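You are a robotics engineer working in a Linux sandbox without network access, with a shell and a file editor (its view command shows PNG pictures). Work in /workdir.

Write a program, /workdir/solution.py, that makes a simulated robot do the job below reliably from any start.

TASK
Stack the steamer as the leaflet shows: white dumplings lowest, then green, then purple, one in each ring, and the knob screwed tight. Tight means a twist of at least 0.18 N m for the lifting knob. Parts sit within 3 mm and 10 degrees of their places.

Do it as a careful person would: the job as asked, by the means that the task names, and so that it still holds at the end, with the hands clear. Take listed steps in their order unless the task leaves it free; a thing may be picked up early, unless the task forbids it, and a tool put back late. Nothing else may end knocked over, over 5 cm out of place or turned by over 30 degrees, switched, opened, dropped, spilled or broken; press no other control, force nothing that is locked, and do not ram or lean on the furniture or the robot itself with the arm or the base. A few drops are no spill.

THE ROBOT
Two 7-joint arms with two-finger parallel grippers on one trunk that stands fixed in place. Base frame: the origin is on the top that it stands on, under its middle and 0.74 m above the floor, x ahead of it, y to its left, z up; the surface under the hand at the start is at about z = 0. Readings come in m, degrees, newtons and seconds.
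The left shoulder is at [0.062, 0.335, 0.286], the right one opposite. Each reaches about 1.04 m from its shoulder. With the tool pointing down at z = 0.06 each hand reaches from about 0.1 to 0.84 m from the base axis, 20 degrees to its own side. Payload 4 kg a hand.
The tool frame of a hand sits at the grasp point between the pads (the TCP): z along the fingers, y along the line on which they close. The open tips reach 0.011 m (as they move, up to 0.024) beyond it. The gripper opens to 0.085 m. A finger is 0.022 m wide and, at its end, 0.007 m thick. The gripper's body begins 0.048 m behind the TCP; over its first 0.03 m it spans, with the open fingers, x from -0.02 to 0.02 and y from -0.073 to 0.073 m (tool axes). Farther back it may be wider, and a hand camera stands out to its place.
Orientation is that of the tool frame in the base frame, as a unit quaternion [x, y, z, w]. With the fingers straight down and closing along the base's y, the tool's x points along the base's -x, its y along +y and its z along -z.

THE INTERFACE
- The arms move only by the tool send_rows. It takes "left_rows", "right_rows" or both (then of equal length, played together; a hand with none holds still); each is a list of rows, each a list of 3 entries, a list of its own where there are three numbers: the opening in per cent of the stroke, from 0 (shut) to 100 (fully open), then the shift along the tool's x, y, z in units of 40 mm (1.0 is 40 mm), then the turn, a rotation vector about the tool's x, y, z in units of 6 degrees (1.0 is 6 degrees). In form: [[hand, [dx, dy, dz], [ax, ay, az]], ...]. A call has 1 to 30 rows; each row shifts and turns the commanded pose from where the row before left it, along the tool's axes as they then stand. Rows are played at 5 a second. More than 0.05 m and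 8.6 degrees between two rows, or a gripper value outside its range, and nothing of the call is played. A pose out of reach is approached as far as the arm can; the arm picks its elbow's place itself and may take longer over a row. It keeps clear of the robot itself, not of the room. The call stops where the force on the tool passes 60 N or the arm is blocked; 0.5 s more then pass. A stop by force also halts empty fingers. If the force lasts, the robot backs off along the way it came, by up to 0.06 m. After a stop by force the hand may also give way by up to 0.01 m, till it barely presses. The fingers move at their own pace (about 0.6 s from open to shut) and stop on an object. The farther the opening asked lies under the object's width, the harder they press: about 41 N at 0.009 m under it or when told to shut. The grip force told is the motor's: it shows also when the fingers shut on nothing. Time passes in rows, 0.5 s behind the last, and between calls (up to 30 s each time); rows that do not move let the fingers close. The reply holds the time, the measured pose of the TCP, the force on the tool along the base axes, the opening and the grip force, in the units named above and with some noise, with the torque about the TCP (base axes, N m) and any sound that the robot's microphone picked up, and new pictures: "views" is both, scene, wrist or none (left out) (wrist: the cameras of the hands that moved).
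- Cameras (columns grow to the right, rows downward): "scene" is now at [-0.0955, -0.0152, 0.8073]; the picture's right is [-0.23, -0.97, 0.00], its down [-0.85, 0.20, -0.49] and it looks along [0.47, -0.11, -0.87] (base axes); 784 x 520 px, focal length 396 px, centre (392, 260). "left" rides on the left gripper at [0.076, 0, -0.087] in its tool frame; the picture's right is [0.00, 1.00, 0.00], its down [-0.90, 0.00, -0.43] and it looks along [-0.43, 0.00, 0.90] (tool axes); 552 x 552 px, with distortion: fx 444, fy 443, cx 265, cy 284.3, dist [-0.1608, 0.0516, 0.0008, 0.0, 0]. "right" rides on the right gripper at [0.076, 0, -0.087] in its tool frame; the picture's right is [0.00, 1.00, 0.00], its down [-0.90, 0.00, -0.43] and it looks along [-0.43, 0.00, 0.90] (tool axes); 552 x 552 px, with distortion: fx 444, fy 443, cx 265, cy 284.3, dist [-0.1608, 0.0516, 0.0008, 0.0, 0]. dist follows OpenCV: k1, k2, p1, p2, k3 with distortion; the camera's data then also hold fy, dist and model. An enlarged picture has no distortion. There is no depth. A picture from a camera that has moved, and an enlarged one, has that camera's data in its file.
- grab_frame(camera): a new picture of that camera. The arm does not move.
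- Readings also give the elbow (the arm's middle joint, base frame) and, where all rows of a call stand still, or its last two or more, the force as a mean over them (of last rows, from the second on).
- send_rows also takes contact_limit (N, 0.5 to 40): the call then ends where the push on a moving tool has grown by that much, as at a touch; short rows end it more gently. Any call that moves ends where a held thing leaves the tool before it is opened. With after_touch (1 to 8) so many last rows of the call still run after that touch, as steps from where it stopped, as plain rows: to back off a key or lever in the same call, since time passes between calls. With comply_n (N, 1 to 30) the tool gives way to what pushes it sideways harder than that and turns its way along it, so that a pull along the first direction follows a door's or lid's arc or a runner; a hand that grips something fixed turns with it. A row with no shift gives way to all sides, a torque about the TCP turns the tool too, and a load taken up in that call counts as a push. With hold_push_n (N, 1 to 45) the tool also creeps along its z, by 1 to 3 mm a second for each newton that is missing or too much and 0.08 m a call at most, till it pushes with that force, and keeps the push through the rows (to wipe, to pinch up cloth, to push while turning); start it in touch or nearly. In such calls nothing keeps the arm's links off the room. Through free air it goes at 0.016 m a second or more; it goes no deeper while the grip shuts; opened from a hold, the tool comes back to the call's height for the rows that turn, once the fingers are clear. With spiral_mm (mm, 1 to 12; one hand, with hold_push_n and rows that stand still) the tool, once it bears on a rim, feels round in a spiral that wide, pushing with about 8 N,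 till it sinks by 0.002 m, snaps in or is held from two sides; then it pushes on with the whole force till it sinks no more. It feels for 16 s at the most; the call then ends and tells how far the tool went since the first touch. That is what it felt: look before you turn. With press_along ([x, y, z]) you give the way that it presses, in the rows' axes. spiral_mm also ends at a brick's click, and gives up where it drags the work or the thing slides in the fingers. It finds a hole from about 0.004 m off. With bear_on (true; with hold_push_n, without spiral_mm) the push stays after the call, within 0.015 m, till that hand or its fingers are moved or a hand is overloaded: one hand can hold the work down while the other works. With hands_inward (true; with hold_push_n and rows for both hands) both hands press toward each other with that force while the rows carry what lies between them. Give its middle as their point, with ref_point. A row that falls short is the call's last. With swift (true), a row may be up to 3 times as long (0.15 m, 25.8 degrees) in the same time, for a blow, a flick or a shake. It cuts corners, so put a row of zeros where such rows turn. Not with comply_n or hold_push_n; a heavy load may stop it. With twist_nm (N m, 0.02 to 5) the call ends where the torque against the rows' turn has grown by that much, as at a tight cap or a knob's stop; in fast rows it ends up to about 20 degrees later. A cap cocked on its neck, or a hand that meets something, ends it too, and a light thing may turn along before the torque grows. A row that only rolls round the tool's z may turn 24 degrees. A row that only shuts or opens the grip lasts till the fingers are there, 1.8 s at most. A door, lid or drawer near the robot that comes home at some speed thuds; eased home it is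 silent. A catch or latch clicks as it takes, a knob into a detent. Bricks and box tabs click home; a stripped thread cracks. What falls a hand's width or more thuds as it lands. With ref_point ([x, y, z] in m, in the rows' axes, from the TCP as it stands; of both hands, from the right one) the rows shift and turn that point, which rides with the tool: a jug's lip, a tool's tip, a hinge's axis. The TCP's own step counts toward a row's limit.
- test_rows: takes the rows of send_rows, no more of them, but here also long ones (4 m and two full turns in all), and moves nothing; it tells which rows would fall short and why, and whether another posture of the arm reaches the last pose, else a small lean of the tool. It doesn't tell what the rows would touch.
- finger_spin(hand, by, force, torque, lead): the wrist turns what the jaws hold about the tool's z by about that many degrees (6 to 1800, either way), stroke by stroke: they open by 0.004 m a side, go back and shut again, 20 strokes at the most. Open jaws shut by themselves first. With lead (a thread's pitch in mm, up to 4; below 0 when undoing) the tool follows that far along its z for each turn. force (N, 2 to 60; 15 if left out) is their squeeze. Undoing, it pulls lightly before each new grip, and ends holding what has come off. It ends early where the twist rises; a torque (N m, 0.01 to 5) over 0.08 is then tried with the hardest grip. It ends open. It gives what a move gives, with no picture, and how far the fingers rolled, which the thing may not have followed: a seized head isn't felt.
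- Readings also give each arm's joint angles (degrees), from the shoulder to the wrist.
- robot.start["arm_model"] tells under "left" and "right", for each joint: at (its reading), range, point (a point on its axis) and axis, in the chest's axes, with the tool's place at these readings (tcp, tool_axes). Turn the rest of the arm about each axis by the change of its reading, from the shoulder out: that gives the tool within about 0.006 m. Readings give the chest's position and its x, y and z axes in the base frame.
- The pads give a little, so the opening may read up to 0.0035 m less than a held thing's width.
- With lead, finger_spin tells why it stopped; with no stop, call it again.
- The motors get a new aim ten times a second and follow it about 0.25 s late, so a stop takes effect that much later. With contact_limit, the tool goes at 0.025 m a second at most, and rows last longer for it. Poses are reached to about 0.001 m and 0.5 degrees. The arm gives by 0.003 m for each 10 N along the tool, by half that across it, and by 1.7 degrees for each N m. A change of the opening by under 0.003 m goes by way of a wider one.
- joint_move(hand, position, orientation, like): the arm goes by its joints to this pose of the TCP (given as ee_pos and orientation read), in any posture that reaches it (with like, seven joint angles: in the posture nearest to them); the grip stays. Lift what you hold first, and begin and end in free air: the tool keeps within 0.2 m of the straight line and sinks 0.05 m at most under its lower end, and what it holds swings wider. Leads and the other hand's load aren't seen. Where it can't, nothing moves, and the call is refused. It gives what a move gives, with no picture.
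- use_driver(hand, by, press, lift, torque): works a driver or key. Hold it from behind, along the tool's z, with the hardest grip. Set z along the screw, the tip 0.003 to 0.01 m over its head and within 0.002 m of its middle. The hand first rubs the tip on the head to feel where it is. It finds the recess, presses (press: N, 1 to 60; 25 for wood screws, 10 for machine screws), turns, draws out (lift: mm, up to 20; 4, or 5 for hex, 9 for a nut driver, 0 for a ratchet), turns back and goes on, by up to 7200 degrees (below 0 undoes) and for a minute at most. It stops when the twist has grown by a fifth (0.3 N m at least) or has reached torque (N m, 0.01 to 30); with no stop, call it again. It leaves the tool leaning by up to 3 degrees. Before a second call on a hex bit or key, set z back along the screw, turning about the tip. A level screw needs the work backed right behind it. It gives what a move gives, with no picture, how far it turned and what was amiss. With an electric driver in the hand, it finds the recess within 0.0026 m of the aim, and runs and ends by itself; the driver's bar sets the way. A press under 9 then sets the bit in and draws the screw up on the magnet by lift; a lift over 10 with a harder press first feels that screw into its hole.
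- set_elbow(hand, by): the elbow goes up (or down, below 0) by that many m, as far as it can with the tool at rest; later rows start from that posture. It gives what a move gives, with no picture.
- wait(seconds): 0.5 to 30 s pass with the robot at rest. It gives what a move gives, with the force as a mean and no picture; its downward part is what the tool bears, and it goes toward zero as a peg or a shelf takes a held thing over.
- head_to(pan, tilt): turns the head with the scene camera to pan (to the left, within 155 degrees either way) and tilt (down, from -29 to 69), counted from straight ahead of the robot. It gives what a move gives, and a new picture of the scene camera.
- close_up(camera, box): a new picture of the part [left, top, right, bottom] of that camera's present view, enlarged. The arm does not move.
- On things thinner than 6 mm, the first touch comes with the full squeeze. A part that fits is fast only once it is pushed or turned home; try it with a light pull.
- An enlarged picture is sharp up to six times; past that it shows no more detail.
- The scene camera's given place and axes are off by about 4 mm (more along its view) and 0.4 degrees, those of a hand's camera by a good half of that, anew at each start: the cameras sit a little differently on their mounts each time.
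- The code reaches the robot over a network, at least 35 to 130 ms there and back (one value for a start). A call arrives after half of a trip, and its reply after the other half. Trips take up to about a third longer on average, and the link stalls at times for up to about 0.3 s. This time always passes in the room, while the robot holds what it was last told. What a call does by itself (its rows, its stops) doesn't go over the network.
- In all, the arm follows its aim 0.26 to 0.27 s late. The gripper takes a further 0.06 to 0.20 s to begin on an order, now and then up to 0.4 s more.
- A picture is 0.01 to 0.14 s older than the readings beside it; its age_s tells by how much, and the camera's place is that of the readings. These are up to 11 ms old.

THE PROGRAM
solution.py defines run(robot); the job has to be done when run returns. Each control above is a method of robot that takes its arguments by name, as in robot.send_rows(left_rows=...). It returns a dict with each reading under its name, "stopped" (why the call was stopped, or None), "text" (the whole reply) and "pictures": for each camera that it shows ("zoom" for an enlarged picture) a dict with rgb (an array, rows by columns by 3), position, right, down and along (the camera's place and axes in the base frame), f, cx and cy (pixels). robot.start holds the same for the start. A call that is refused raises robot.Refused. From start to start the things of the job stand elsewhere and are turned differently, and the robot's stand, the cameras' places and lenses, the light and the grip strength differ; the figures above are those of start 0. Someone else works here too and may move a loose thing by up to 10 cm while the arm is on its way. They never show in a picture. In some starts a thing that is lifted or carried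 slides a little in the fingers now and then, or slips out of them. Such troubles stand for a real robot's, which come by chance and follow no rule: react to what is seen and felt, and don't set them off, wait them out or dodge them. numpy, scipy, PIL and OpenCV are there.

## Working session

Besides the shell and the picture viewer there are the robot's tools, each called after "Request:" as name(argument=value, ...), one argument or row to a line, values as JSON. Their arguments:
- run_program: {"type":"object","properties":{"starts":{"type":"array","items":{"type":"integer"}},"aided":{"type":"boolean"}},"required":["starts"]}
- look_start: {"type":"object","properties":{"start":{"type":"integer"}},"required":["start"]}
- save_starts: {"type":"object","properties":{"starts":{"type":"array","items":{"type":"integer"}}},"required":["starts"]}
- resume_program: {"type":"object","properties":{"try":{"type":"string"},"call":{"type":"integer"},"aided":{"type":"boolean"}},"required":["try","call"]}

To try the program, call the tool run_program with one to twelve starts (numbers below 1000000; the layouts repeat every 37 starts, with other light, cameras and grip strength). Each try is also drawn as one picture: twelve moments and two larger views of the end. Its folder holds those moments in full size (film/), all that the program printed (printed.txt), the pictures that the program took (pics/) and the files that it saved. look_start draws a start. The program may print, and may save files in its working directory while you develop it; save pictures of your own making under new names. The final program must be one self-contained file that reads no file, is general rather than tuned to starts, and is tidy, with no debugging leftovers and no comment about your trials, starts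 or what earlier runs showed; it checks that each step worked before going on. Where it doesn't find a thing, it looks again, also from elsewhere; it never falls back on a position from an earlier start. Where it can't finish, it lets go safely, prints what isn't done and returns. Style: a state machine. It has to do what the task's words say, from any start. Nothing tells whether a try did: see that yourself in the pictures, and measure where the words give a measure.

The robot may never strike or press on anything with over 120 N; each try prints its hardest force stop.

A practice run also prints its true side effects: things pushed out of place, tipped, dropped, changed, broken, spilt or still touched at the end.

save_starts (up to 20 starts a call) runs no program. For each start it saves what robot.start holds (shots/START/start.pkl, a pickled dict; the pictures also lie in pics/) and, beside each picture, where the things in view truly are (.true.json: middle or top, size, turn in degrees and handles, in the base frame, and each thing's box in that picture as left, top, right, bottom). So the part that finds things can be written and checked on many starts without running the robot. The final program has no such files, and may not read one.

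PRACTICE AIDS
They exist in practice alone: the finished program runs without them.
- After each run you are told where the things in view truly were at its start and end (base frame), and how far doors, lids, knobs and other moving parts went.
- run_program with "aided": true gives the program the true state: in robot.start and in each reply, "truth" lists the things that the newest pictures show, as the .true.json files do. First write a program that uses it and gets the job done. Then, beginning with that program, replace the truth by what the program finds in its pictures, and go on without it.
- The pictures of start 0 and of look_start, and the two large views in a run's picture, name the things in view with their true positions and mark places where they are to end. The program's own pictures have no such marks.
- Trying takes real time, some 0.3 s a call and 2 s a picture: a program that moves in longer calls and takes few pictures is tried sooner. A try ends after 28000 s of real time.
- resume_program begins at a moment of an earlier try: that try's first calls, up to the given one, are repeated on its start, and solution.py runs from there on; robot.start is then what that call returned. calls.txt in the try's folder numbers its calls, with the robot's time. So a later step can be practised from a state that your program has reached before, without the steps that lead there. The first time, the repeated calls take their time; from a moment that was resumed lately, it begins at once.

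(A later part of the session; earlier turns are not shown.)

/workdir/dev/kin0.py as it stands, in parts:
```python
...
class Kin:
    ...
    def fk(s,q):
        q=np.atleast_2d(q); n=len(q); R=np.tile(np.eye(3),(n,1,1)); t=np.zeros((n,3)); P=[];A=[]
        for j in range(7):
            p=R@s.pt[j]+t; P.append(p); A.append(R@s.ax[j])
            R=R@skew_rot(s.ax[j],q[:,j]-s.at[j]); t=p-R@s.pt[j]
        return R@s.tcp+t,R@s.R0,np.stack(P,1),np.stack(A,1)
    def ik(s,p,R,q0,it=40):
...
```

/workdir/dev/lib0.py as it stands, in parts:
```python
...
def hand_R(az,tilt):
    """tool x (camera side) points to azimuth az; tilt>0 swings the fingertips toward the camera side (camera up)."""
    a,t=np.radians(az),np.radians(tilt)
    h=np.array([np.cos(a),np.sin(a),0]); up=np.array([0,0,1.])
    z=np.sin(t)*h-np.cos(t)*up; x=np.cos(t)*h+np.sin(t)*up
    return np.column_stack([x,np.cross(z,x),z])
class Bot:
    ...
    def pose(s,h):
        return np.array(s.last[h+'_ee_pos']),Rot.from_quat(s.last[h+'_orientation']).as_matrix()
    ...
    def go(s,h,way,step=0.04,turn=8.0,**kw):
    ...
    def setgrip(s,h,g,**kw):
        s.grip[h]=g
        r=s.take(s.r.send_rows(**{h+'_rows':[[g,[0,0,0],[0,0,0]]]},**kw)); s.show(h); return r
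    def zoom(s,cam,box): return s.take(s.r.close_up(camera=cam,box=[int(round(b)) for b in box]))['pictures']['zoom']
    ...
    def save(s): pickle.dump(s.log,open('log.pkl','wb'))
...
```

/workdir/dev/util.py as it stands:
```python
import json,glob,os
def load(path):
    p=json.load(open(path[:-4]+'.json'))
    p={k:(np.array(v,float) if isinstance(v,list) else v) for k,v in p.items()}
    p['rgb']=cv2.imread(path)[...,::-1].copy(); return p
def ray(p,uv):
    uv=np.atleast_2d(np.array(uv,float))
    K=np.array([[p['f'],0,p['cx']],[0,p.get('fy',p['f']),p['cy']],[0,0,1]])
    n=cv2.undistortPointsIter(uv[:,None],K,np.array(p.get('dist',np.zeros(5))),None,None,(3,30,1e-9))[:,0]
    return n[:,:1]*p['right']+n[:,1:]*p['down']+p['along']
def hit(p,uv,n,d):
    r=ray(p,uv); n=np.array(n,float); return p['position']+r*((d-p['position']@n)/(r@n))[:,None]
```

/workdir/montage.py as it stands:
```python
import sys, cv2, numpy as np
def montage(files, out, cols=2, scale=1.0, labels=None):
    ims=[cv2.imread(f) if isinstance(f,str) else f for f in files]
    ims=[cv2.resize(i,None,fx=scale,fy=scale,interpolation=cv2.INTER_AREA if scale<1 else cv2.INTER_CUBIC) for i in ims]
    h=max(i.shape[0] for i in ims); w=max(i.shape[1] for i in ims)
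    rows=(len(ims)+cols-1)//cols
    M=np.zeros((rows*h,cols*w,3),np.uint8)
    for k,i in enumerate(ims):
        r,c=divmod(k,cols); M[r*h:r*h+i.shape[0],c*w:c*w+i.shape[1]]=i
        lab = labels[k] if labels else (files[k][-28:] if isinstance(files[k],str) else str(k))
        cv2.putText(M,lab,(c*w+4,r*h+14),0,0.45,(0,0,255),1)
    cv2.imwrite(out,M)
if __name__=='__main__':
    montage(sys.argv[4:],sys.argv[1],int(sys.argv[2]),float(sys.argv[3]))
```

View /workdir/tmp/m1.png

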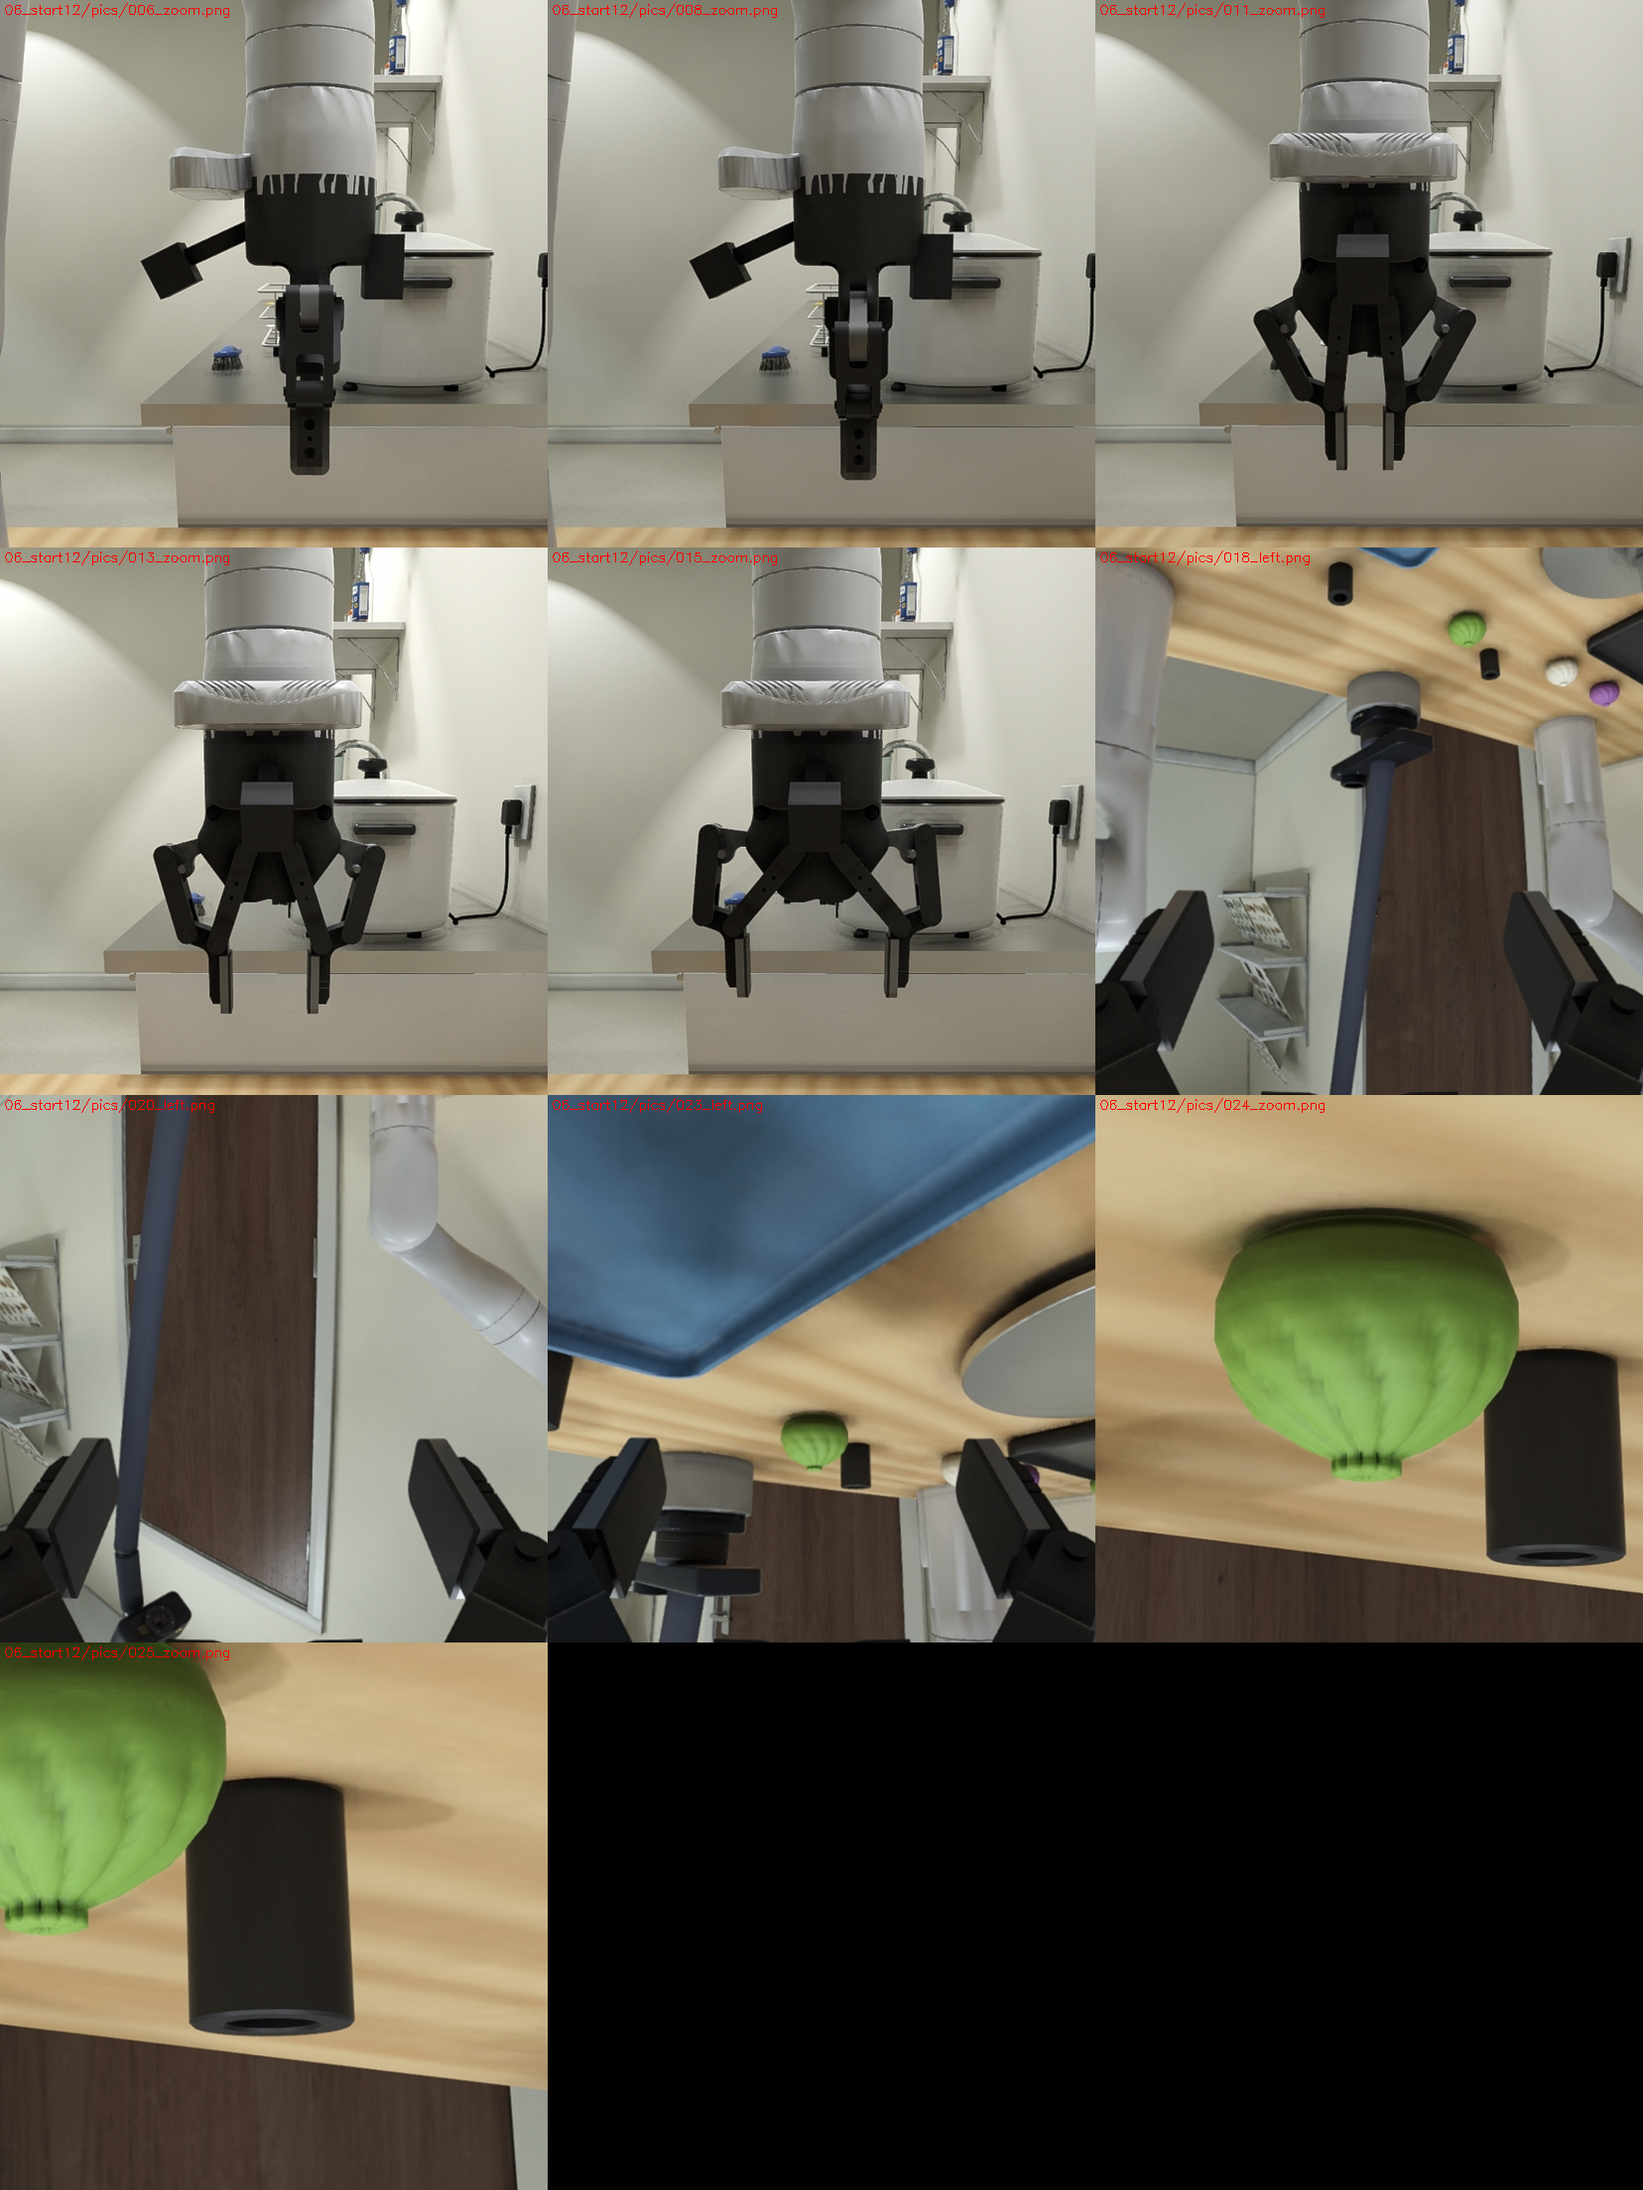

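```bash
cd /workdir; python3 - <<'E'
exec(open('dev/lib0.py').read()); exec(open('dev/util.py').read())
D='runs/006_start12/pics/'
def tool(p,uv,T,R,y): return np.round((hit(p,uv,[0,1,0],y)-T)@R*1000,1)
T=np.array([0.4015,0.1292,0.2491]); R=hand_R(180,0)
p=load(D+'008_zoom.png')
print('tip',tool(p,[[296,484],[332,484],[296,422],[332,422]],T,R,T[1]-0.018))
print('cube',tool(p,[[143,264],[180,246],[199,283],[162,301]],T,R,T[1]-0.012))
print('stalk',tool(p,[[186,247],[248,224],[248,241],[195,265]],T,R,T[1]-0.005))
print('connector',tool(p,[[373,237],[409,237],[406,301],[365,301]],T,R,T[1]-0.012))
print('base',tool(p,[[248,195],[380,195],[248,262],[246,140],[380,140],[248,60],[378,60]],T,R,T[1]))
print('vision',tool(p,[[172,151],[172,190],[200,200],[250,190],[250,157]],T,R,T[1]-0.03))
print('links',tool(p,[[279,302],[347,302],[285,345],[343,370],[288,400],[338,410]],T,R,T[1]-0.025))
T=np.array([0.399,0.1306,0.2511]); R=hand_R(270,0)
p=load(D+'011_zoom.png')
print('22',tool(p,[[254,473],[243,473],[232,463],[231,425],[254,416],[204,400],[160,320],[170,310],[290,473],[301,473],[312,463],[384,320]],T,R,T[1]-0.011))
print('cube',tool(p,[[244,237],[296,237],[245,306],[295,306]],T,R,T[1]-0.085))
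print('vision',tool(p,[[176,150],[365,150],[178,182]],T,R,T[1]-0.06))
print('body',tool(p,[[199,290],[343,290],[255,357],[290,357]],T,R,T[1]-0.01))
p=load(D+'013_zoom.png')
print('47',tool(p,[[234,469],[223,469],[212,459],[211,420],[234,408],[180,392],[154,308],[165,298],[311,469],[389,308]],T,R,T[1]-0.011))
p=load(D+'015_zoom.png')
print('85',tool(p,[[204,452],[192,452],[182,442],[181,402],[204,392],[146,372],[152,288],[163,279],[341,452],[398,372]],T,R,T[1]-0.011))
p=load(D+'024_zoom.png')
c=np.array([0.175,0.011,0]); n=c-p['position']; n[2]=0; n/=np.linalg.norm(n); e=np.array([-n[1],n[0],0])
X=hit(p,[[152,142],[132,172],[121,208],[120,240],[132,275],[155,308],[190,338],[236,362],[238,380],[308,380],[308,362],[360,340],[400,305],[420,270],[427,238],[425,205],[415,175],[392,140]],n,n@c)-c
print(np.round(np.c_[X@e,X[:,2]]*1000,1))
p=load(D+'025_zoom.png'); c=np.array([0.143,-0.055,0]); n=c-p['position']; n[2]=0; n/=np.linalg.norm(n); e=np.array([-n[1],n[0],0])
X=hit(p,[[191,381],[357,379],[227,384],[322,383]],n,n@c)-c; print(np.round(np.c_[X@e,X[:,2]]*1000,1))
p=load(D+'018_left.png')
print('post',hit(p,[[340,190],[341,204],[238,230],[255,238],[287,220],[245,540]],[0,1,0],0.0))
c=np.zeros(3); n=c-p['position']; n[2]=0; n/=np.linalg.norm(n)
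print(hit(p,[[254,145],[327,148],[275,225],[301,222],[238,540],[262,540]],n,0))
p=load(D+'020_left.png')
print(hit(p,[[175,0],[140,300],[127,460],[135,520],[160,530]],[0,1,0],0.0))
print(hit(p,[[157,0],[194,0],[128,300],[152,300]],n,-0.01))
p=load(D+'023_left.png')
print(hit(p,[[214,476],[214,500],[150,476],[150,502]],[0,1,0],-0.025),hit(p,[[150,476],[150,502]],[0,1,0],0.025))
E
```

```text
tip [[ 11.5 -18.   22.2]
 [-10.3 -18.   22.2]
 [ 11.3 -18.  -16.4]
 [-10.  -18.  -16.4]]
cube [[  97.8  -12.  -106.7]
 [  76.3  -12.  -116.5]
 [  66.4  -12.   -96.2]
 [  88.1  -12.   -86.2]]
stalk [[  74.2   -5.  -116.1]
 [  38.3   -5.  -128.6]
 [  38.5   -5.  -119.4]
 [  69.4   -5.  -106.1]]
connector [[ -32.3  -12.  -121.4]
 [ -52.5  -12.  -121.4]
 [ -52.   -12.   -86.3]
 [ -28.5  -12.   -86.3]]
base [[  38.4    0.  -144.5]
 [ -36.7    0.  -144.5]
 [  39.3    0.  -107.7]
 [  38.8    0.  -173.5]
 [ -35.9    0.  -173.4]
 [  36.8    0.  -213.6]
 [ -33.8   -0.  -213.6]]
vision [[  74.8  -30.  -163.8]
 [  75.8  -30.  -144.7]
 [  61.2  -30.  -139.7]
 [  34.6  -30.  -144.7]
 [  34.2  -30.  -160.9]]
links [[ 20.2 -25.  -86.4]
 [-17.7 -25.  -86.5]
 [ 17.1 -25.  -62.6]
 [-15.9 -25.  -48.4]
 [ 15.6 -25.  -31. ]
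 [-13.3 -25.  -25.1]]
22 [[ 11.   11.9  20.3]
 [ 11.   18.6  20.3]
 [ 11.   25.3  13.9]
 [ 11.   25.6 -10. ]
 [ 11.   11.6 -15.6]
 [ 11.   41.5 -25.4]
 [ 11.   65.9 -72.7]
 [ 11.   59.9 -78.4]
 [ 11.  -10.3  20.3]
 [ 11.  -17.1  20.2]
 [ 11.  -23.8  13.8]
 [ 11.  -64.3 -72.8]]
cube [[  85.    13.1 -117.1]
 [  85.   -11.1 -117.1]
 [  85.    12.9  -85.7]
 [  85.   -10.9  -85.7]]
vision [[  60.    46.7 -157.9]
 [  60.   -44.6 -157.9]
 [  60.    46.2 -143.4]]
body [[ 10.   42.8 -89.7]
 [ 10.  -40.2 -89.8]
 [ 10.   10.8 -51.1]
 [ 10.   -9.9 -51.1]]
47 [[ 11.   24.1  17.8]
 [ 11.   30.9  17.8]
 [ 11.   37.5  11.4]
 [ 11.   37.6 -13.1]
 [ 11.   23.6 -20.5]
 [ 11.   55.7 -30.2]
 [ 11.   69.1 -79.5]
 [ 11.   62.5 -85.2]
 [ 11.  -23.3  17.6]
 [ 11.  -67.  -79.7]]
85 [[ 11.   42.3   6.9]
 [ 11.   49.7   7. ]
 [ 11.   55.6   0.7]
 [ 11.   55.3 -24.2]
 [ 11.   41.4 -30.3]
 [ 11.   75.5 -42.2]
 [ 11.   69.7 -90.8]
 [ 11.   63.2 -95.9]
 [ 11.  -41.4   6.8]
 [ 11.  -73.9 -42.5]]
[[-16.1  -2.2]
 [-18.6   1.9]
 [-19.9   6.7]
 [-19.9  10.9]
 [-18.2  15.4]
 [-15.2  19.6]
 [-10.7  23.4]
 [ -4.9  26.4]
 [ -4.6  28.7]
 [  4.1  28.6]
 [  4.1  26.4]
 [ 10.6  23.6]
 [ 15.8  19.2]
 [ 18.4  14.7]
 [ 19.4  10.5]
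 [ 19.3   6.2]
 [ 18.1   2.2]
 [ 15.2  -2.5]]
[[-10.9  29. ]
 [ 10.9  29.1]
 [ -6.1  29.5]
 [  6.3  29.5]]
post [[ 0.0986  0.      0.1032]
 [ 0.0993  0.      0.12  ]
 [-0.1531  0.      0.0857]
 [-0.0969  0.      0.1125]
 [-0.0102  0.      0.1086]
 [-0.1261  0.      0.5526]]
[[-0.0273  0.0407  0.003 ]
 [ 0.0277 -0.0412  0.0101]
 [-0.0118  0.0176  0.1178]
 [ 0.007  -0.0104  0.1143]
 [-0.0377  0.0561  0.5107]
 [-0.0214  0.0319  0.5099]]
[[-0.0311  0.      0.2037]
 [-0.1027  0.      0.5071]
 [-0.1604  0.      0.7362]
 [-0.1567  0.      0.8324]
 [-0.0976  0.      0.8152]]
[[-0.0119  0.0356  0.2209]
 [ 0.0062  0.0087  0.218 ]
 [-0.0296  0.062   0.486 ]
 [-0.0175  0.0441  0.4873]]
[[ 0.0687 -0.025   0.0858]
 [ 0.0697 -0.025   0.1031]
 [-0.0392 -0.025   0.0905]
 [-0.0357 -0.025   0.1136]] [[0.0628 0.025  0.0861]
 [0.0654 0.025  0.1034]]
```

```bash
cd /workdir; python3 - <<'E'
exec(open('dev/lib0.py').read()); exec(open('dev/util.py').read()); exec(open('dev/kin0.py').read())
st=pickle.load(open('shots/12/start.pkl','rb'))
for run in ('004','006'):
    log=[st]+[r for r in pickle.load(open(f'runs/{run}_start12/log.pkl','rb')) if 'left_ee_pos' in r]
    for a,b in zip(log,log[1:]):
        for h in ('left','right'):
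            qa,qb=np.radians(a[h+'_joint angles']),np.radians(b[h+'_joint angles'])
            if np.abs(qa-qb).max()<0.05: continue
            K=Kin(st,h); pa,pb=np.array(a[h+'_ee_pos']),np.array(b[h+'_ee_pos']); Ra,Rb=Rot.from_quat(a[h+'_orientation']),Rot.from_quat(b[h+'_orientation'])
            q=qa
            for t in np.linspace(0,1,30)[1:]:
                q,e=K.ik(pa+(pb-pa)*t,(Ra*Rot.from_rotvec((Ra.inv()*Rb).as_rotvec()*t)).as_matrix(),q,3)
            print(run,h,np.degrees(qa).round(),np.degrees(qb).round(),'pred err',np.degrees(q[0]-qb).round(),'elbow err',((K.fk(q)[2][0,3]-K.fk(qb)[2][0,3])*1000).round())
p=load('runs/005_start12/pics/020_right.png')
print('blue tray foot',hit(p,[[300,322]],[0,0,1],0)); y=hit(p,[[300,322]],[0,0,1],0)[0,1]; print(hit(p,[[300,313],[300,311]],[0,1,0],y))
p=load('runs/005_start12/pics/030_left.png')
X=hit(p,[[380,72]],[0,0,1],0); print('black',X,hit(p,[[380,59],[380,57]],[0,1,0],X[0,1]))
E
```

```text
004 left [ 33.  44. -11.  39.   8.  97. 140.] [ 24.   6. -16. 102.   2.  72. 140.] pred err [ 2. -0.  2.  0. -0. -0.  0.] elbow err [-1. -1.  0.]
004 left [ 24.   6. -16. 102.   2.  72. 140.] [ 29.   6. -10. 101.   1.  73.  51.] pred err [ 1. -0.  1. -0. -0.  0.  0.] elbow err [-0. -1.  0.]
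004 left [ 29.   6. -10. 101.   1.  73.  51.] [  1.   7.  12. 129. -59.  73. 135.] pred err [ 1.  0.  1.  0. -0.  0.  0.] elbow err [ 0. -1. -0.]
004 left [  1.   7.  12. 129. -59.  73. 135.] [-24. -11. -16. 145. -77.  55. 124.] pred err [28. -0. 22.  1.  0. -7. -2.] elbow err [-3. 37.  0.]
004 right [   7.   14.   45.   84.  -10.   86. -142.] [  88.   59.  138.  107.  -40.  117. -176.] pred err [ -42.  -63. -129.   -1.   41.  -39.  277.] elbow err [ -48. -387.  209.]
006 left [ 33.  44. -11.  39.   8.  97. 140.] [ 19.  16. -14. 100.   4.  65. 145.] pred err [ 1. -0.  2. -0. -1.  0.  0.] elbow err [-1. -2.  0.]
006 right [   7.   15.   45.   84.  -10.   86. -142.] [-28.  57.   0. 117. 118. -93.  -5.] pred err [  23.    5.   32.    1. -185.  210. -168.] elbow err [ 60. 129. -33.]
006 right [-28.  57.   0. 117. 118. -93.  -5.] [ -30.   50.   -5.  119.  116. -102.  -12.] pred err [ 1. -0.  1. -0. -0. -1.  0.] elbow err [2. 5. 1.]
006 left [ 19.  16. -14.  99.   4.  65. 145.] [ 32.  15.   2. 100.  -0.  65.  60.] pred err [-1.  0. -1. -0.  0.  0. -0.] elbow err [ 1.  1. -0.]
006 left [ 32.  15.   2. 100.  -0.  65.  60.] [  4.  36.  16.  83. -25. 115. -16.] pred err [ 8.  2. 14.  0. -3.  3.  7.] elbow err [  7. -37.  -9.]
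006 left [  4.  36.  16.  83. -25. 115. -16.] [-35.  19. -27. 103. -41. 118. -44.] pred err [37. -2. 48.  1. -1. 10. 13.] elbow err [ 19. -81.   3.]
006 left [-35.  19. -27. 103. -41. 118. -44.] [ -7.  50. -30. 117. -18.  44. -43.] pred err [ 5. -2.  7.  0. -7.  2.  7.] elbow err [ -7. -27.  11.]
blue tray foot [[0.3809 0.1202 0.    ]]
[[0.3805 0.1202 0.011 ]
 [0.3804 0.1202 0.0134]]
black [[ 0.3303 -0.1211  0.    ]] [[ 0.3326 -0.1211  0.0137]
 [ 0.3329 -0.1211  0.0158]]
```

```bash
cd /workdir; cat > dev/e4.py <<'E'
def settle(b,h,p,R,n=3,**kw):
    for i in range(n):
        b.go(h,[(p,R)],**(kw if i==n-1 else {}))
def run(robot):
    b=Bot(robot); up=np.array([0,0,1.])
    C=np.array([-0.011,0,0.024])
    S=np.array([0.344,-0.016,0]); H=np.array([0.466,0.196,0.006+0.002])
    b.grip['left']=36
    R=hand_R(280,50); p=H-R@C
    b.go('left',[(p+0.2*up,R),(p+0.07*up,R)],views='wrist')
    settle(b,'left',p+0.02*up,R)
    b.go('left',[(p,R)],step=0.01,contact_limit=6)
    b.setgrip('left',0,views='wrist')
    R2=hand_R(230,50); q=S+0.198*up-R2@C
    b.go('left',[(p+0.2*up,R),(q+0.01*up,R2)],views='wrist')
    settle(b,'left',q,R2,views='both')
    b.zoom('left',[170,290,370,490])
    b.go('left',[(q-0.045*up,R2)],step=0.005,contact_limit=8,views='wrist')
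    b.go('left',[(q-0.175*up,R2)],step=0.01,contact_limit=8,views='both')
    b.setgrip('left',36)
    p,R=b.pose('left')
    b.go('left',[(p-0.05*R[:,2],R),(p-0.05*R[:,2]+0.2*up,R)],views='both')
    print(b.last['truth'][:2],[t for t in b.last['truth'] if 'plate' in t['name']])
    # sleeve
    R=hand_R(270,50); p=np.array([0.479,0.018,0.014])-R@C
    b.grip['left']=45
    b.go('left',[(p+0.22*up,R),(p+0.07*up,R)],views='wrist')
    settle(b,'left',p+0.03*up,R,1)
    b.go('left',[(p,R)],step=0.01,contact_limit=6)
    b.setgrip('left',0,views='wrist')
    q=S+0.21*up-R2@C
    b.go('left',[(p+0.22*up,R),(q+0.01*up,R2)])
    settle(b,'left',q,R2,views='wrist')
    b.zoom('left',[170,290,370,490])
    b.go('left',[(q-0.16*up,R2)],step=0.01,contact_limit=8,views='wrist')
    b.setgrip('left',36)
    p,R=b.pose('left')
    b.go('left',[(p-0.05*R[:,2],R),(p-0.05*R[:,2]+0.25*up,R),([0.4,0.3,0.35],hand_R(230,0))])
    # dumpling
    C=np.array([0,0,0.0145]); R=hand_R(275,-16); p=np.array([0.486,-0.303,0.004+0.0145])-R@C
    b.grip['right']=65
    b.go('right',[(p+0.2*up,hand_R(200,0)),(p+0.07*up,R)],views='wrist')
    b.go('right',[(p,R)],step=0.01,contact_limit=6)
    for g in (46,42,38): b.setgrip('right',g)
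    q=S+0.046*np.array([np.cos(np.radians(275)),np.sin(np.radians(275)),0])+(0.029+0.0145)*up-R@C
    b.go('right',[(p+0.08*up,R),(q+0.05*up,R)],views='wrist')
    settle(b,'right',q+0.012*up,R,2,views='wrist')
    b.go('right',[(q-0.003*up,R)],step=0.003,contact_limit=3)
    b.setgrip('right',58)
    b.go('right',[(q+0.06*up,R)],views='both')
    print(b.last['truth'])
    b.save()
E
cat dev/lib0.py dev/kin0.py dev/e4.py > solution.py
```

```text
(no output)
```

Request:
run_program(
  starts=[12],
  aided=true,
)

```text
start 12: the program ran to its end; ended at 65 s after 38 calls; force stops 0; side effects: none; picture: runs/007_start12/film.png
truly, at the start (base frame, m): steamer stand middle [0.344, -0.016, 0.093], turned -85.0 degrees; steaming plate middle [0.466, 0.362, 0.013], turned -70.0 degrees; white dumpling middle [0.178, -0.147, 0.015], turned -92.0 degrees; white dumpling middle [0.411, -0.145, 0.019], turned -120.0 degrees; white dumpling middle [0.522, -0.445, 0.015], turned -126.0 degrees; white dumpling middle [0.612, -0.299, 0.015], turned 94.0 degrees; spacer sleeve middle [0.479, 0.018, 0.016], turned -175.0 degrees; steaming plate middle [0.466, 0.196, 0.013], turned -35.0 degrees; green dumpling middle [0.175, 0.011, 0.015], turned 162.0 degrees; green dumpling middle [0.522, -0.076, 0.015], turned 38.0 degrees; green dumpling middle [0.218, -0.4, 0.015], turned 139.0 degrees; green dumpling middle [0.534, -0.016, 0.015], turned -92.0 degrees; spacer sleeve middle [0.143, -0.055, 0.016], turned -155.0 degrees; steaming plate middle [0.3, 0.362, 0.013], turned -90.0 degrees; purple dumpling middle [0.486, -0.303, 0.019], turned 21.0 degrees; purple dumpling middle [0.326, -0.144, 0.019], turned 29.0 degrees
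truly, at the end (base frame, m): steamer stand middle [0.344, -0.016, 0.093], turned -85.0 degrees; steaming plate middle [0.466, 0.362, 0.013], turned -70.0 degrees; white dumpling middle [0.178, -0.147, 0.015], turned -92.0 degrees; white dumpling middle [0.411, -0.145, 0.019], turned -120.0 degrees; white dumpling middle [0.522, -0.445, 0.015], turned -126.0 degrees; white dumpling middle [0.612, -0.299, 0.015], turned 94.0 degrees; spacer sleeve middle [0.344, -0.016, 0.044], turned 164.0 degrees; steaming plate middle [0.467, 0.199, 0.013], turned -35.0 degrees; green dumpling middle [0.175, 0.011, 0.015], turned 162.0 degrees; green dumpling middle [0.218, -0.4, 0.015], turned 139.0 degrees; green dumpling middle [0.534, -0.016, 0.015], turned -92.0 degrees; spacer sleeve middle [0.143, -0.055, 0.016], turned -155.0 degrees; steaming plate middle [0.3, 0.362, 0.013], turned -90.0 degrees; purple dumpling middle [0.348, -0.061, 0.027], turned 19.0 degrees; purple dumpling middle [0.326, -0.144, 0.019], turned 29.0 degrees; purple dumpling middle [0.177, -0.247, 0.015], turned 103.0 degrees
.1849] q [33.1, 23.0, 2.7, 122.0, -30.5, 31.4, -90.1] F [-0.7, 0.0, 0.4] M [-0.02, 0.03, -0.02] op 0.0491 0.1 stop None
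     ["right joints allow a turn about the tool's z of: [120.0, -360.0]"]
[{'name': 'steamer stand', 'centre': [0.344, -0.016, 0.093], 'size': [0.148, 0.148, 0.186], 'yaw': -85.0, 'tilt': 0, 'foot_top_z': [0.0, 0.186]}, {'name': 'steaming plate', 'centre': [0.466, 0.362, 0.013], 'size': [0.144, 0.144, 0.017], 'yaw': -70.0, 'tilt': 0, 'foot_top_z': [0.004, 0.021]}, {'name': 'white dumpling', 'centre': [0.178, -0.147, 0.015], 'size': [0.04, 0.04, 0.03], 'yaw': -92.0, 'tilt': 0, 'foot_top_z': [0.0, 0.03]}, {'name': 'white dumpling', 'centre': [0.411, -0.145, 0.019], 'size': [0.04, 0.04, 0.03], 'yaw': -120.0, 'tilt': 0, 'foot_top_z': [0.004, 0.034]}, {'name': 'white dumpling', 'centre': [0.522, -0.445, 0.015], 'size': [0.04, 0.04, 0.03], 'yaw': -126.0, 'tilt': 0, 'foot_top_z': [0.0, 0.03]}, {'name': 'white dumpling', 'centre': [0.612, -0.299, 0.015], 'size': [0.04, 0.04, 0.03], 'yaw': 94.0, 'tilt': 0, 'foot_top_z': [0.0, 0.03]}, {'name': 'spacer sleeve', 'centre': [0.344, -0.016, 0.044], 'size': [0.022, 0.022, 0.031], 'yaw': 164.0, 'tilt': 0, 'foot_top_z': [0.028, 0.059]}, {'name': 'steaming plate', 'centre': [0.467, 0.199, 0.013], 'size': [0.144, 0.144, 0.017], 'yaw': -35.0, 'tilt': 0, 'foot_top_z': [0.004, 0.021]}, {'name': 'green dumpling', 'centre': [0.175, 0.011, 0.015], 'size': [0.04, 0.04, 0.03], 'yaw': 162.0, 'tilt': 0, 'foot_top_z': [0.0, 0.03]}, {'name': 'green dumpling', 'centre': [0.218, -0.4, 0.015], 'size': [0.04, 0.04, 0.03], 'yaw': 139.0, 'tilt': 0, 'foot_top_z': [0.0, 0.03]}, {'name': 'green dumpling', 'centre': [0.534, -0.016, 0.015], 'size': [0.04, 0.04, 0.03], 'yaw': -92.0, 'tilt': 0, 'foot_top_z': [0.0, 0.03]}, {'name': 'spacer sleeve', 'centre': [0.143, -0.055, 0.016], 'size': [0.022, 0.022, 0.031], 'yaw': -155.0, 'tilt': 0, 'foot_top_z': [0.0, 0.031]},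 {'name': 'steaming plate', 'centre': [0.3, 0.362, 0.013], 'size': [0.144, 0.144, 0.017], 'yaw': -90.0, 'tilt': 0, 'foot_top_z': [0.004, 0.021]}, {'name': 'purple dumpling', 'centre': [0.348, -0.061, 0.027], 'size': [0.04, 0.04, 0.03], 'yaw': 19.0, 'tilt': 2, 'foot_top_z': [0.011, 0.043]}, {'name': 'purple dumpling', 'centre': [0.326, -0.144, 0.019], 'size': [0.04, 0.04, 0.03], 'yaw': 29.0, 'tilt': 0, 'foot_top_z': [0.004, 0.034]}, {'name': 'purple dumpling', 'centre': [0.177, -0.247, 0.015], 'size': [0.04, 0.04, 0.03], 'yaw': 103.0, 'tilt': 0, 'foot_top_z': [0.0, 0.03]}]
```

```bash
cd /workdir; d=$(ls -d runs/* | tail -1); grep -v "joints allow a turn about the tool's z of: [^\"]*\"\]$" $d/printed.txt | sed -e 's/ q \[[^]]*\]//' | cut -c1-260; grep -i "touch\|contact" $d/printed.txt | cut -c1-400;  python3 montage.py tmp/m1.png 4 0.8 $(ls $d/pics/*.png | tail -n +4 | grep -v scene | head -16)
```

```text
1 4.3 left [0.463  0.2073 0.1004] err [-1.0353  0.1575 -1.4534] [-0.1848  0.0399 -0.0821] F [-0.5, 0.0, 0.3] M [0.04, -0.01, -0.02] op 0.0311 0.2 stop None
2 5.4 left [0.4656 0.2078 0.0519] err [1.5647 0.6575 0.0466] [-0.2271  0.0755 -0.1987] F [-0.5, -0.2, 0.3] M [-0.01, 0.01, 0.05] op 0.0307 0.0 stop None
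3 6.2 left [0.4636 0.2065 0.0526] err [-0.4353 -0.6425  0.7466] [0.3982 0.0023 0.4854] F [-0.3, -0.5, -0.5] M [0.0, -0.04, -0.02] op 0.0313 0.1 stop None
4 7.0 left [0.4638 0.2075 0.0518] err [-0.2353  0.3575 -0.0534] [-0.1476  0.0088 -0.1617] F [0.3, 0.1, 0.0] M [-0.02, -0.01, 0.03] op 0.0313 0.1 stop None
5 8.4 left [0.4635 0.2064 0.032 ] err [-0.5353 -0.7425  0.1466] [-0.2143 -0.0708 -0.1305] F [-0.2, -0.3, -1.4] M [0.02, 0.02, 0.0] op 0.0307 0.0 stop None
6 9.6 left [0.4638 0.2068 0.0323]  F [1.4, -0.2, 1.6] M [0.03, -0.09, 0.0] op 0.0219 34.8 stop None
7 11.6 left [0.4548 0.19   0.233 ] err [103.5272 197.3327   1.1466] [ 0.2833 -0.2816 45.9785] F [0.8, -0.6, -0.1] M [-0.04, 0.03, 0.0] op 0.0 27.6 stop stopped in row 7 (left hand): the held thing left the tool; the commanded pose is now the measured one
     ["left joints allow a turn about the tool's z of: [160.0, -320.0]", 'stopped in row 7 (left hand): the held thing left the tool; the commanded pose is now the measured one']
8 13.5 left [ 0.3522 -0.0071  0.2216] err [ 0.9272  0.2327 -0.2534] [-0.0046  0.1232  0.5412] F [0.2, 0.3, 0.0] M [-0.04, 0.01, 0.01] op 0.0 27.0 stop None
9 14.3 left [ 0.3515 -0.0066  0.2221] err [0.2272 0.7327 0.2466] [-0.1328  0.1856 -0.008 ] F [0.3, -0.8, 0.0] M [0.0, 0.0, 0.0] op 0.0 27.7 stop None
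10 15.1 left [ 0.3514 -0.0078  0.222 ] err [ 0.1272 -0.4673  0.1466] [-0.0813 -0.4167  0.1383] F [0.0, 0.8, 0.1] M [-0.03, -0.03, -0.03] op 0.0 27.3 stop None
12 16.9 left [ 0.3516 -0.0073  0.2099] err [ 0.3272  0.0327 33.0466] [-0.2569 -0.2693 -0.091 ] F [-0.6, 0.2, 1.8] M [0.06, 0.02, 0.0] op 0.0 27.9 stop stopped in row 5 (left hand): the force on the tool changed by as much as was asked; the commanded pose now l
     ["left joints allow a turn about the tool's z of: [140.0, -330.0]", "stopped in row 5 (left hand): the force on the tool changed by as much as was asked; the commanded pose now lies on the row's line, as far along as the tool got"]
13 18.0 left [ 0.3518 -0.0071  0.2099] err [  0.5272   0.2327 163.0466] [-0.3509 -0.3132 -0.0471] F [-0.5, -0.3, 0.7] M [0.01, -0.03, -0.02] op 0.0 27.9 stop stopped in row 2 (left hand): the force on the tool changed by as much as was asked; the commanded pos
     ["left joints allow a turn about the tool's z of: [140.0, -330.0]", "stopped in row 2 (left hand): the force on the tool changed by as much as was asked; the commanded pose now lies on the row's line, as far along as the tool got"]
14 19.2 left [ 0.3517 -0.007   0.2098]  F [-0.4, 0.5, -0.1] M [-0.03, 0.0, 0.02] op 0.0307 0.0 stop None
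15 21.2 left [0.3779 0.0229 0.4417] err [ 1.7312  0.3822 -0.1933] [ 0.7172  0.1657 -0.0971] F [0.0, -0.7, -0.6] M [-0.04, -0.02, 0.01] op 0.0307 0.1 stop None
[{'name': 'steamer stand', 'centre': [0.344, -0.016, 0.093], 'size': [0.148, 0.148, 0.186], 'yaw': -85.0, 'tilt': 0, 'foot_top_z': [0.0, 0.186]}, {'name': 'steaming plate', 'centre': [0.466, 0.362, 0.013], 'size': [0.144, 0.144, 0.017], 'yaw': -70.0, 'tilt': 0
16 23.8 left [0.4771 0.0252 0.1076] err [-1.9    -4.1144 -0.2534] [-0.3764  0.1468 -0.0685] F [-0.9, 0.1, -0.4] M [-0.05, 0.0, 0.0] op 0.0379 0.1 stop None
17 24.9 left [0.4795 0.0287 0.0682] err [ 0.5    -0.6144  0.3466] [-0.303   0.0734 -0.0342] F [-0.6, 0.3, -0.3] M [-0.03, 0.0, 0.01] op 0.0379 0.1 stop None
18 26.7 left [0.4799 0.029  0.038 ] err [ 0.9    -0.3144  0.1466] [0.2403 0.1077 0.0392] F [0.2, -0.4, -0.5] M [0.0, -0.02, 0.0] op 0.0379 0.1 stop None
19 27.9 left [0.4798 0.0287 0.0378]  F [0.2, 0.2, -0.7] M [0.01, 0.02, 0.01] op 0.022 34.7 stop None
20 30.7 left [ 0.3507 -0.0066  0.2443] err [-0.5728  0.7327  0.4466] [-0.0451  0.112   0.1065] F [0.0, 0.3, 1.4] M [0.04, -0.01, 0.02] op 0.0201 34.9 stop None
21 31.5 left [ 0.3503 -0.0076  0.2342] err [-0.9728 -0.2673  0.3466] [-0.0451  0.112   0.1065] F [-0.6, -0.9, -0.2] M [0.01, -0.01, 0.0] op 0.0201 35.0 stop None
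22 32.3 left [ 0.352  -0.0064  0.233 ] err [ 0.7272  0.9327 -0.8534] [-0.0559  0.1682 -0.4221] F [-0.2, 0.5, -0.5] M [0.01, -0.02, -0.02] op 0.0201 34.8 stop None
23 33.1 left [ 0.3513 -0.008   0.2347] err [ 0.0272 -0.6673  0.8466] [ 0.0129 -0.3729  0.0944] F [-0.7, 0.2, -0.7] M [0.01, 0.02, 0.0] op 0.0201 34.7 stop None
25 40.3 left [ 0.351  -0.0078  0.0735] err [-0.2728 -0.4673 -0.3534] [ 0.0694 -0.0025 -0.0548] F [-1.9, -3.3, 1.0] M [-0.1, 0.01, 0.03] op 0.0201 35.0 stop None
26 41.3 left [ 0.352  -0.0071  0.0733]  F [0.2, 0.1, -0.5] M [0.01, -0.02, -0.02] op 0.0304 0.1 stop None
27 45.9 left [0.398  0.2988 0.3498] err [-2.  -1.2 -0.2] [-0.0484  0.1039  0.3107] F [-1.1, 0.4, -0.4] M [0.03, -0.01, 0.0] op 0.0304 0.1 stop None
28 49.9 right [ 0.4862 -0.3067  0.1014] err [-0.1483  0.2815 -1.0383] [0.1905 0.02   0.1573] F [0.2, 0.5, 0.9] M [0.02, 0.03, 0.02] op 0.0554 0.2 stop None
29 53.3 right [ 0.4861 -0.3072  0.0328] err [-0.2483 -0.2185  0.3617] [-0.2264  0.116  -0.073 ] F [-0.6, 0.0, 0.5] M [-0.01, 0.02, -0.02] op 0.0554 0.1 stop None
30 54.5 right [ 0.486  -0.3072  0.0328]  F [-0.1, 0.8, 0.8] M [0.02, 0.03, -0.01] op 0.0392 0.1 stop None
31 55.9 right [ 0.486  -0.3072  0.0328]  F [1.2, 0.6, -0.3] M [-0.01, 0.01, -0.03] op 0.038 9.4 stop None
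32 56.9 right [ 0.486  -0.3072  0.0329]  F [0.1, -0.5, -0.1] M [0.0, 0.01, 0.03] op 0.038 26.2 stop None
33 59.3 right [ 0.3481 -0.0667  0.1067] err [-0.2575 -0.8935 -0.7383] [-0.2194 -0.0443 -0.0955] F [0.1, 0.8, 0.0] M [-0.04, 0.0, 0.01] op 0.038 26.5 stop None
34 60.1 right [ 0.3488 -0.0664  0.0705] err [ 0.4425 -0.5935  1.0617] [ 0.0353 -0.1022 -0.1849] F [-0.7, -0.4, -0.9] M [0.03, -0.03, -0.01] op 0.038 26.7 stop None
35 60.9 right [ 0.3486 -0.0657  0.069 ] err [ 0.2425  0.1065 -0.4383] [ 0.0322 -0.032   0.4789] F [0.2, -0.8, -0.1] M [0.05, 0.04, 0.0] op 0.038 26.1 stop None
36 62.5 right [ 0.3476 -0.0657  0.0544] err [-0.7575  0.1065 -0.0383] [-0.0484 -0.0256 -0.1732] F [0.8, -1.0, -0.1] M [0.01, 0.01, 0.0] op 0.038 26.4 stop None
37 63.5 right [ 0.3483 -0.0649  0.0546]  F [0.1, -1.1, 0.5] M [-0.01, 0.0, 0.0] op 0.0489 0.1 stop None
38 64.5 right [ 0.3485 -0.0661  0.1176] err [ 0.1425 -0.2935  0.1617] [ 0.0353 -0.1022 -0.1849] F [-0.7, 0.0, 0.4] M [-0.02, 0.03, -0.02] op 0.0491 0.1 stop None
[{'name': 'steamer stand', 'centre': [0.344, -0.016, 0.093], 'size': [0.148, 0.148, 0.186], 'yaw': -85.0, 'tilt': 0, 'foot_top_z': [0.0, 0.186]}, {'name': 'steaming plate', 'centre': [0.466, 0.362, 0.013], 'size': [0.144, 0.144, 0.017], 'yaw': -70.0, 'tilt': 0
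```

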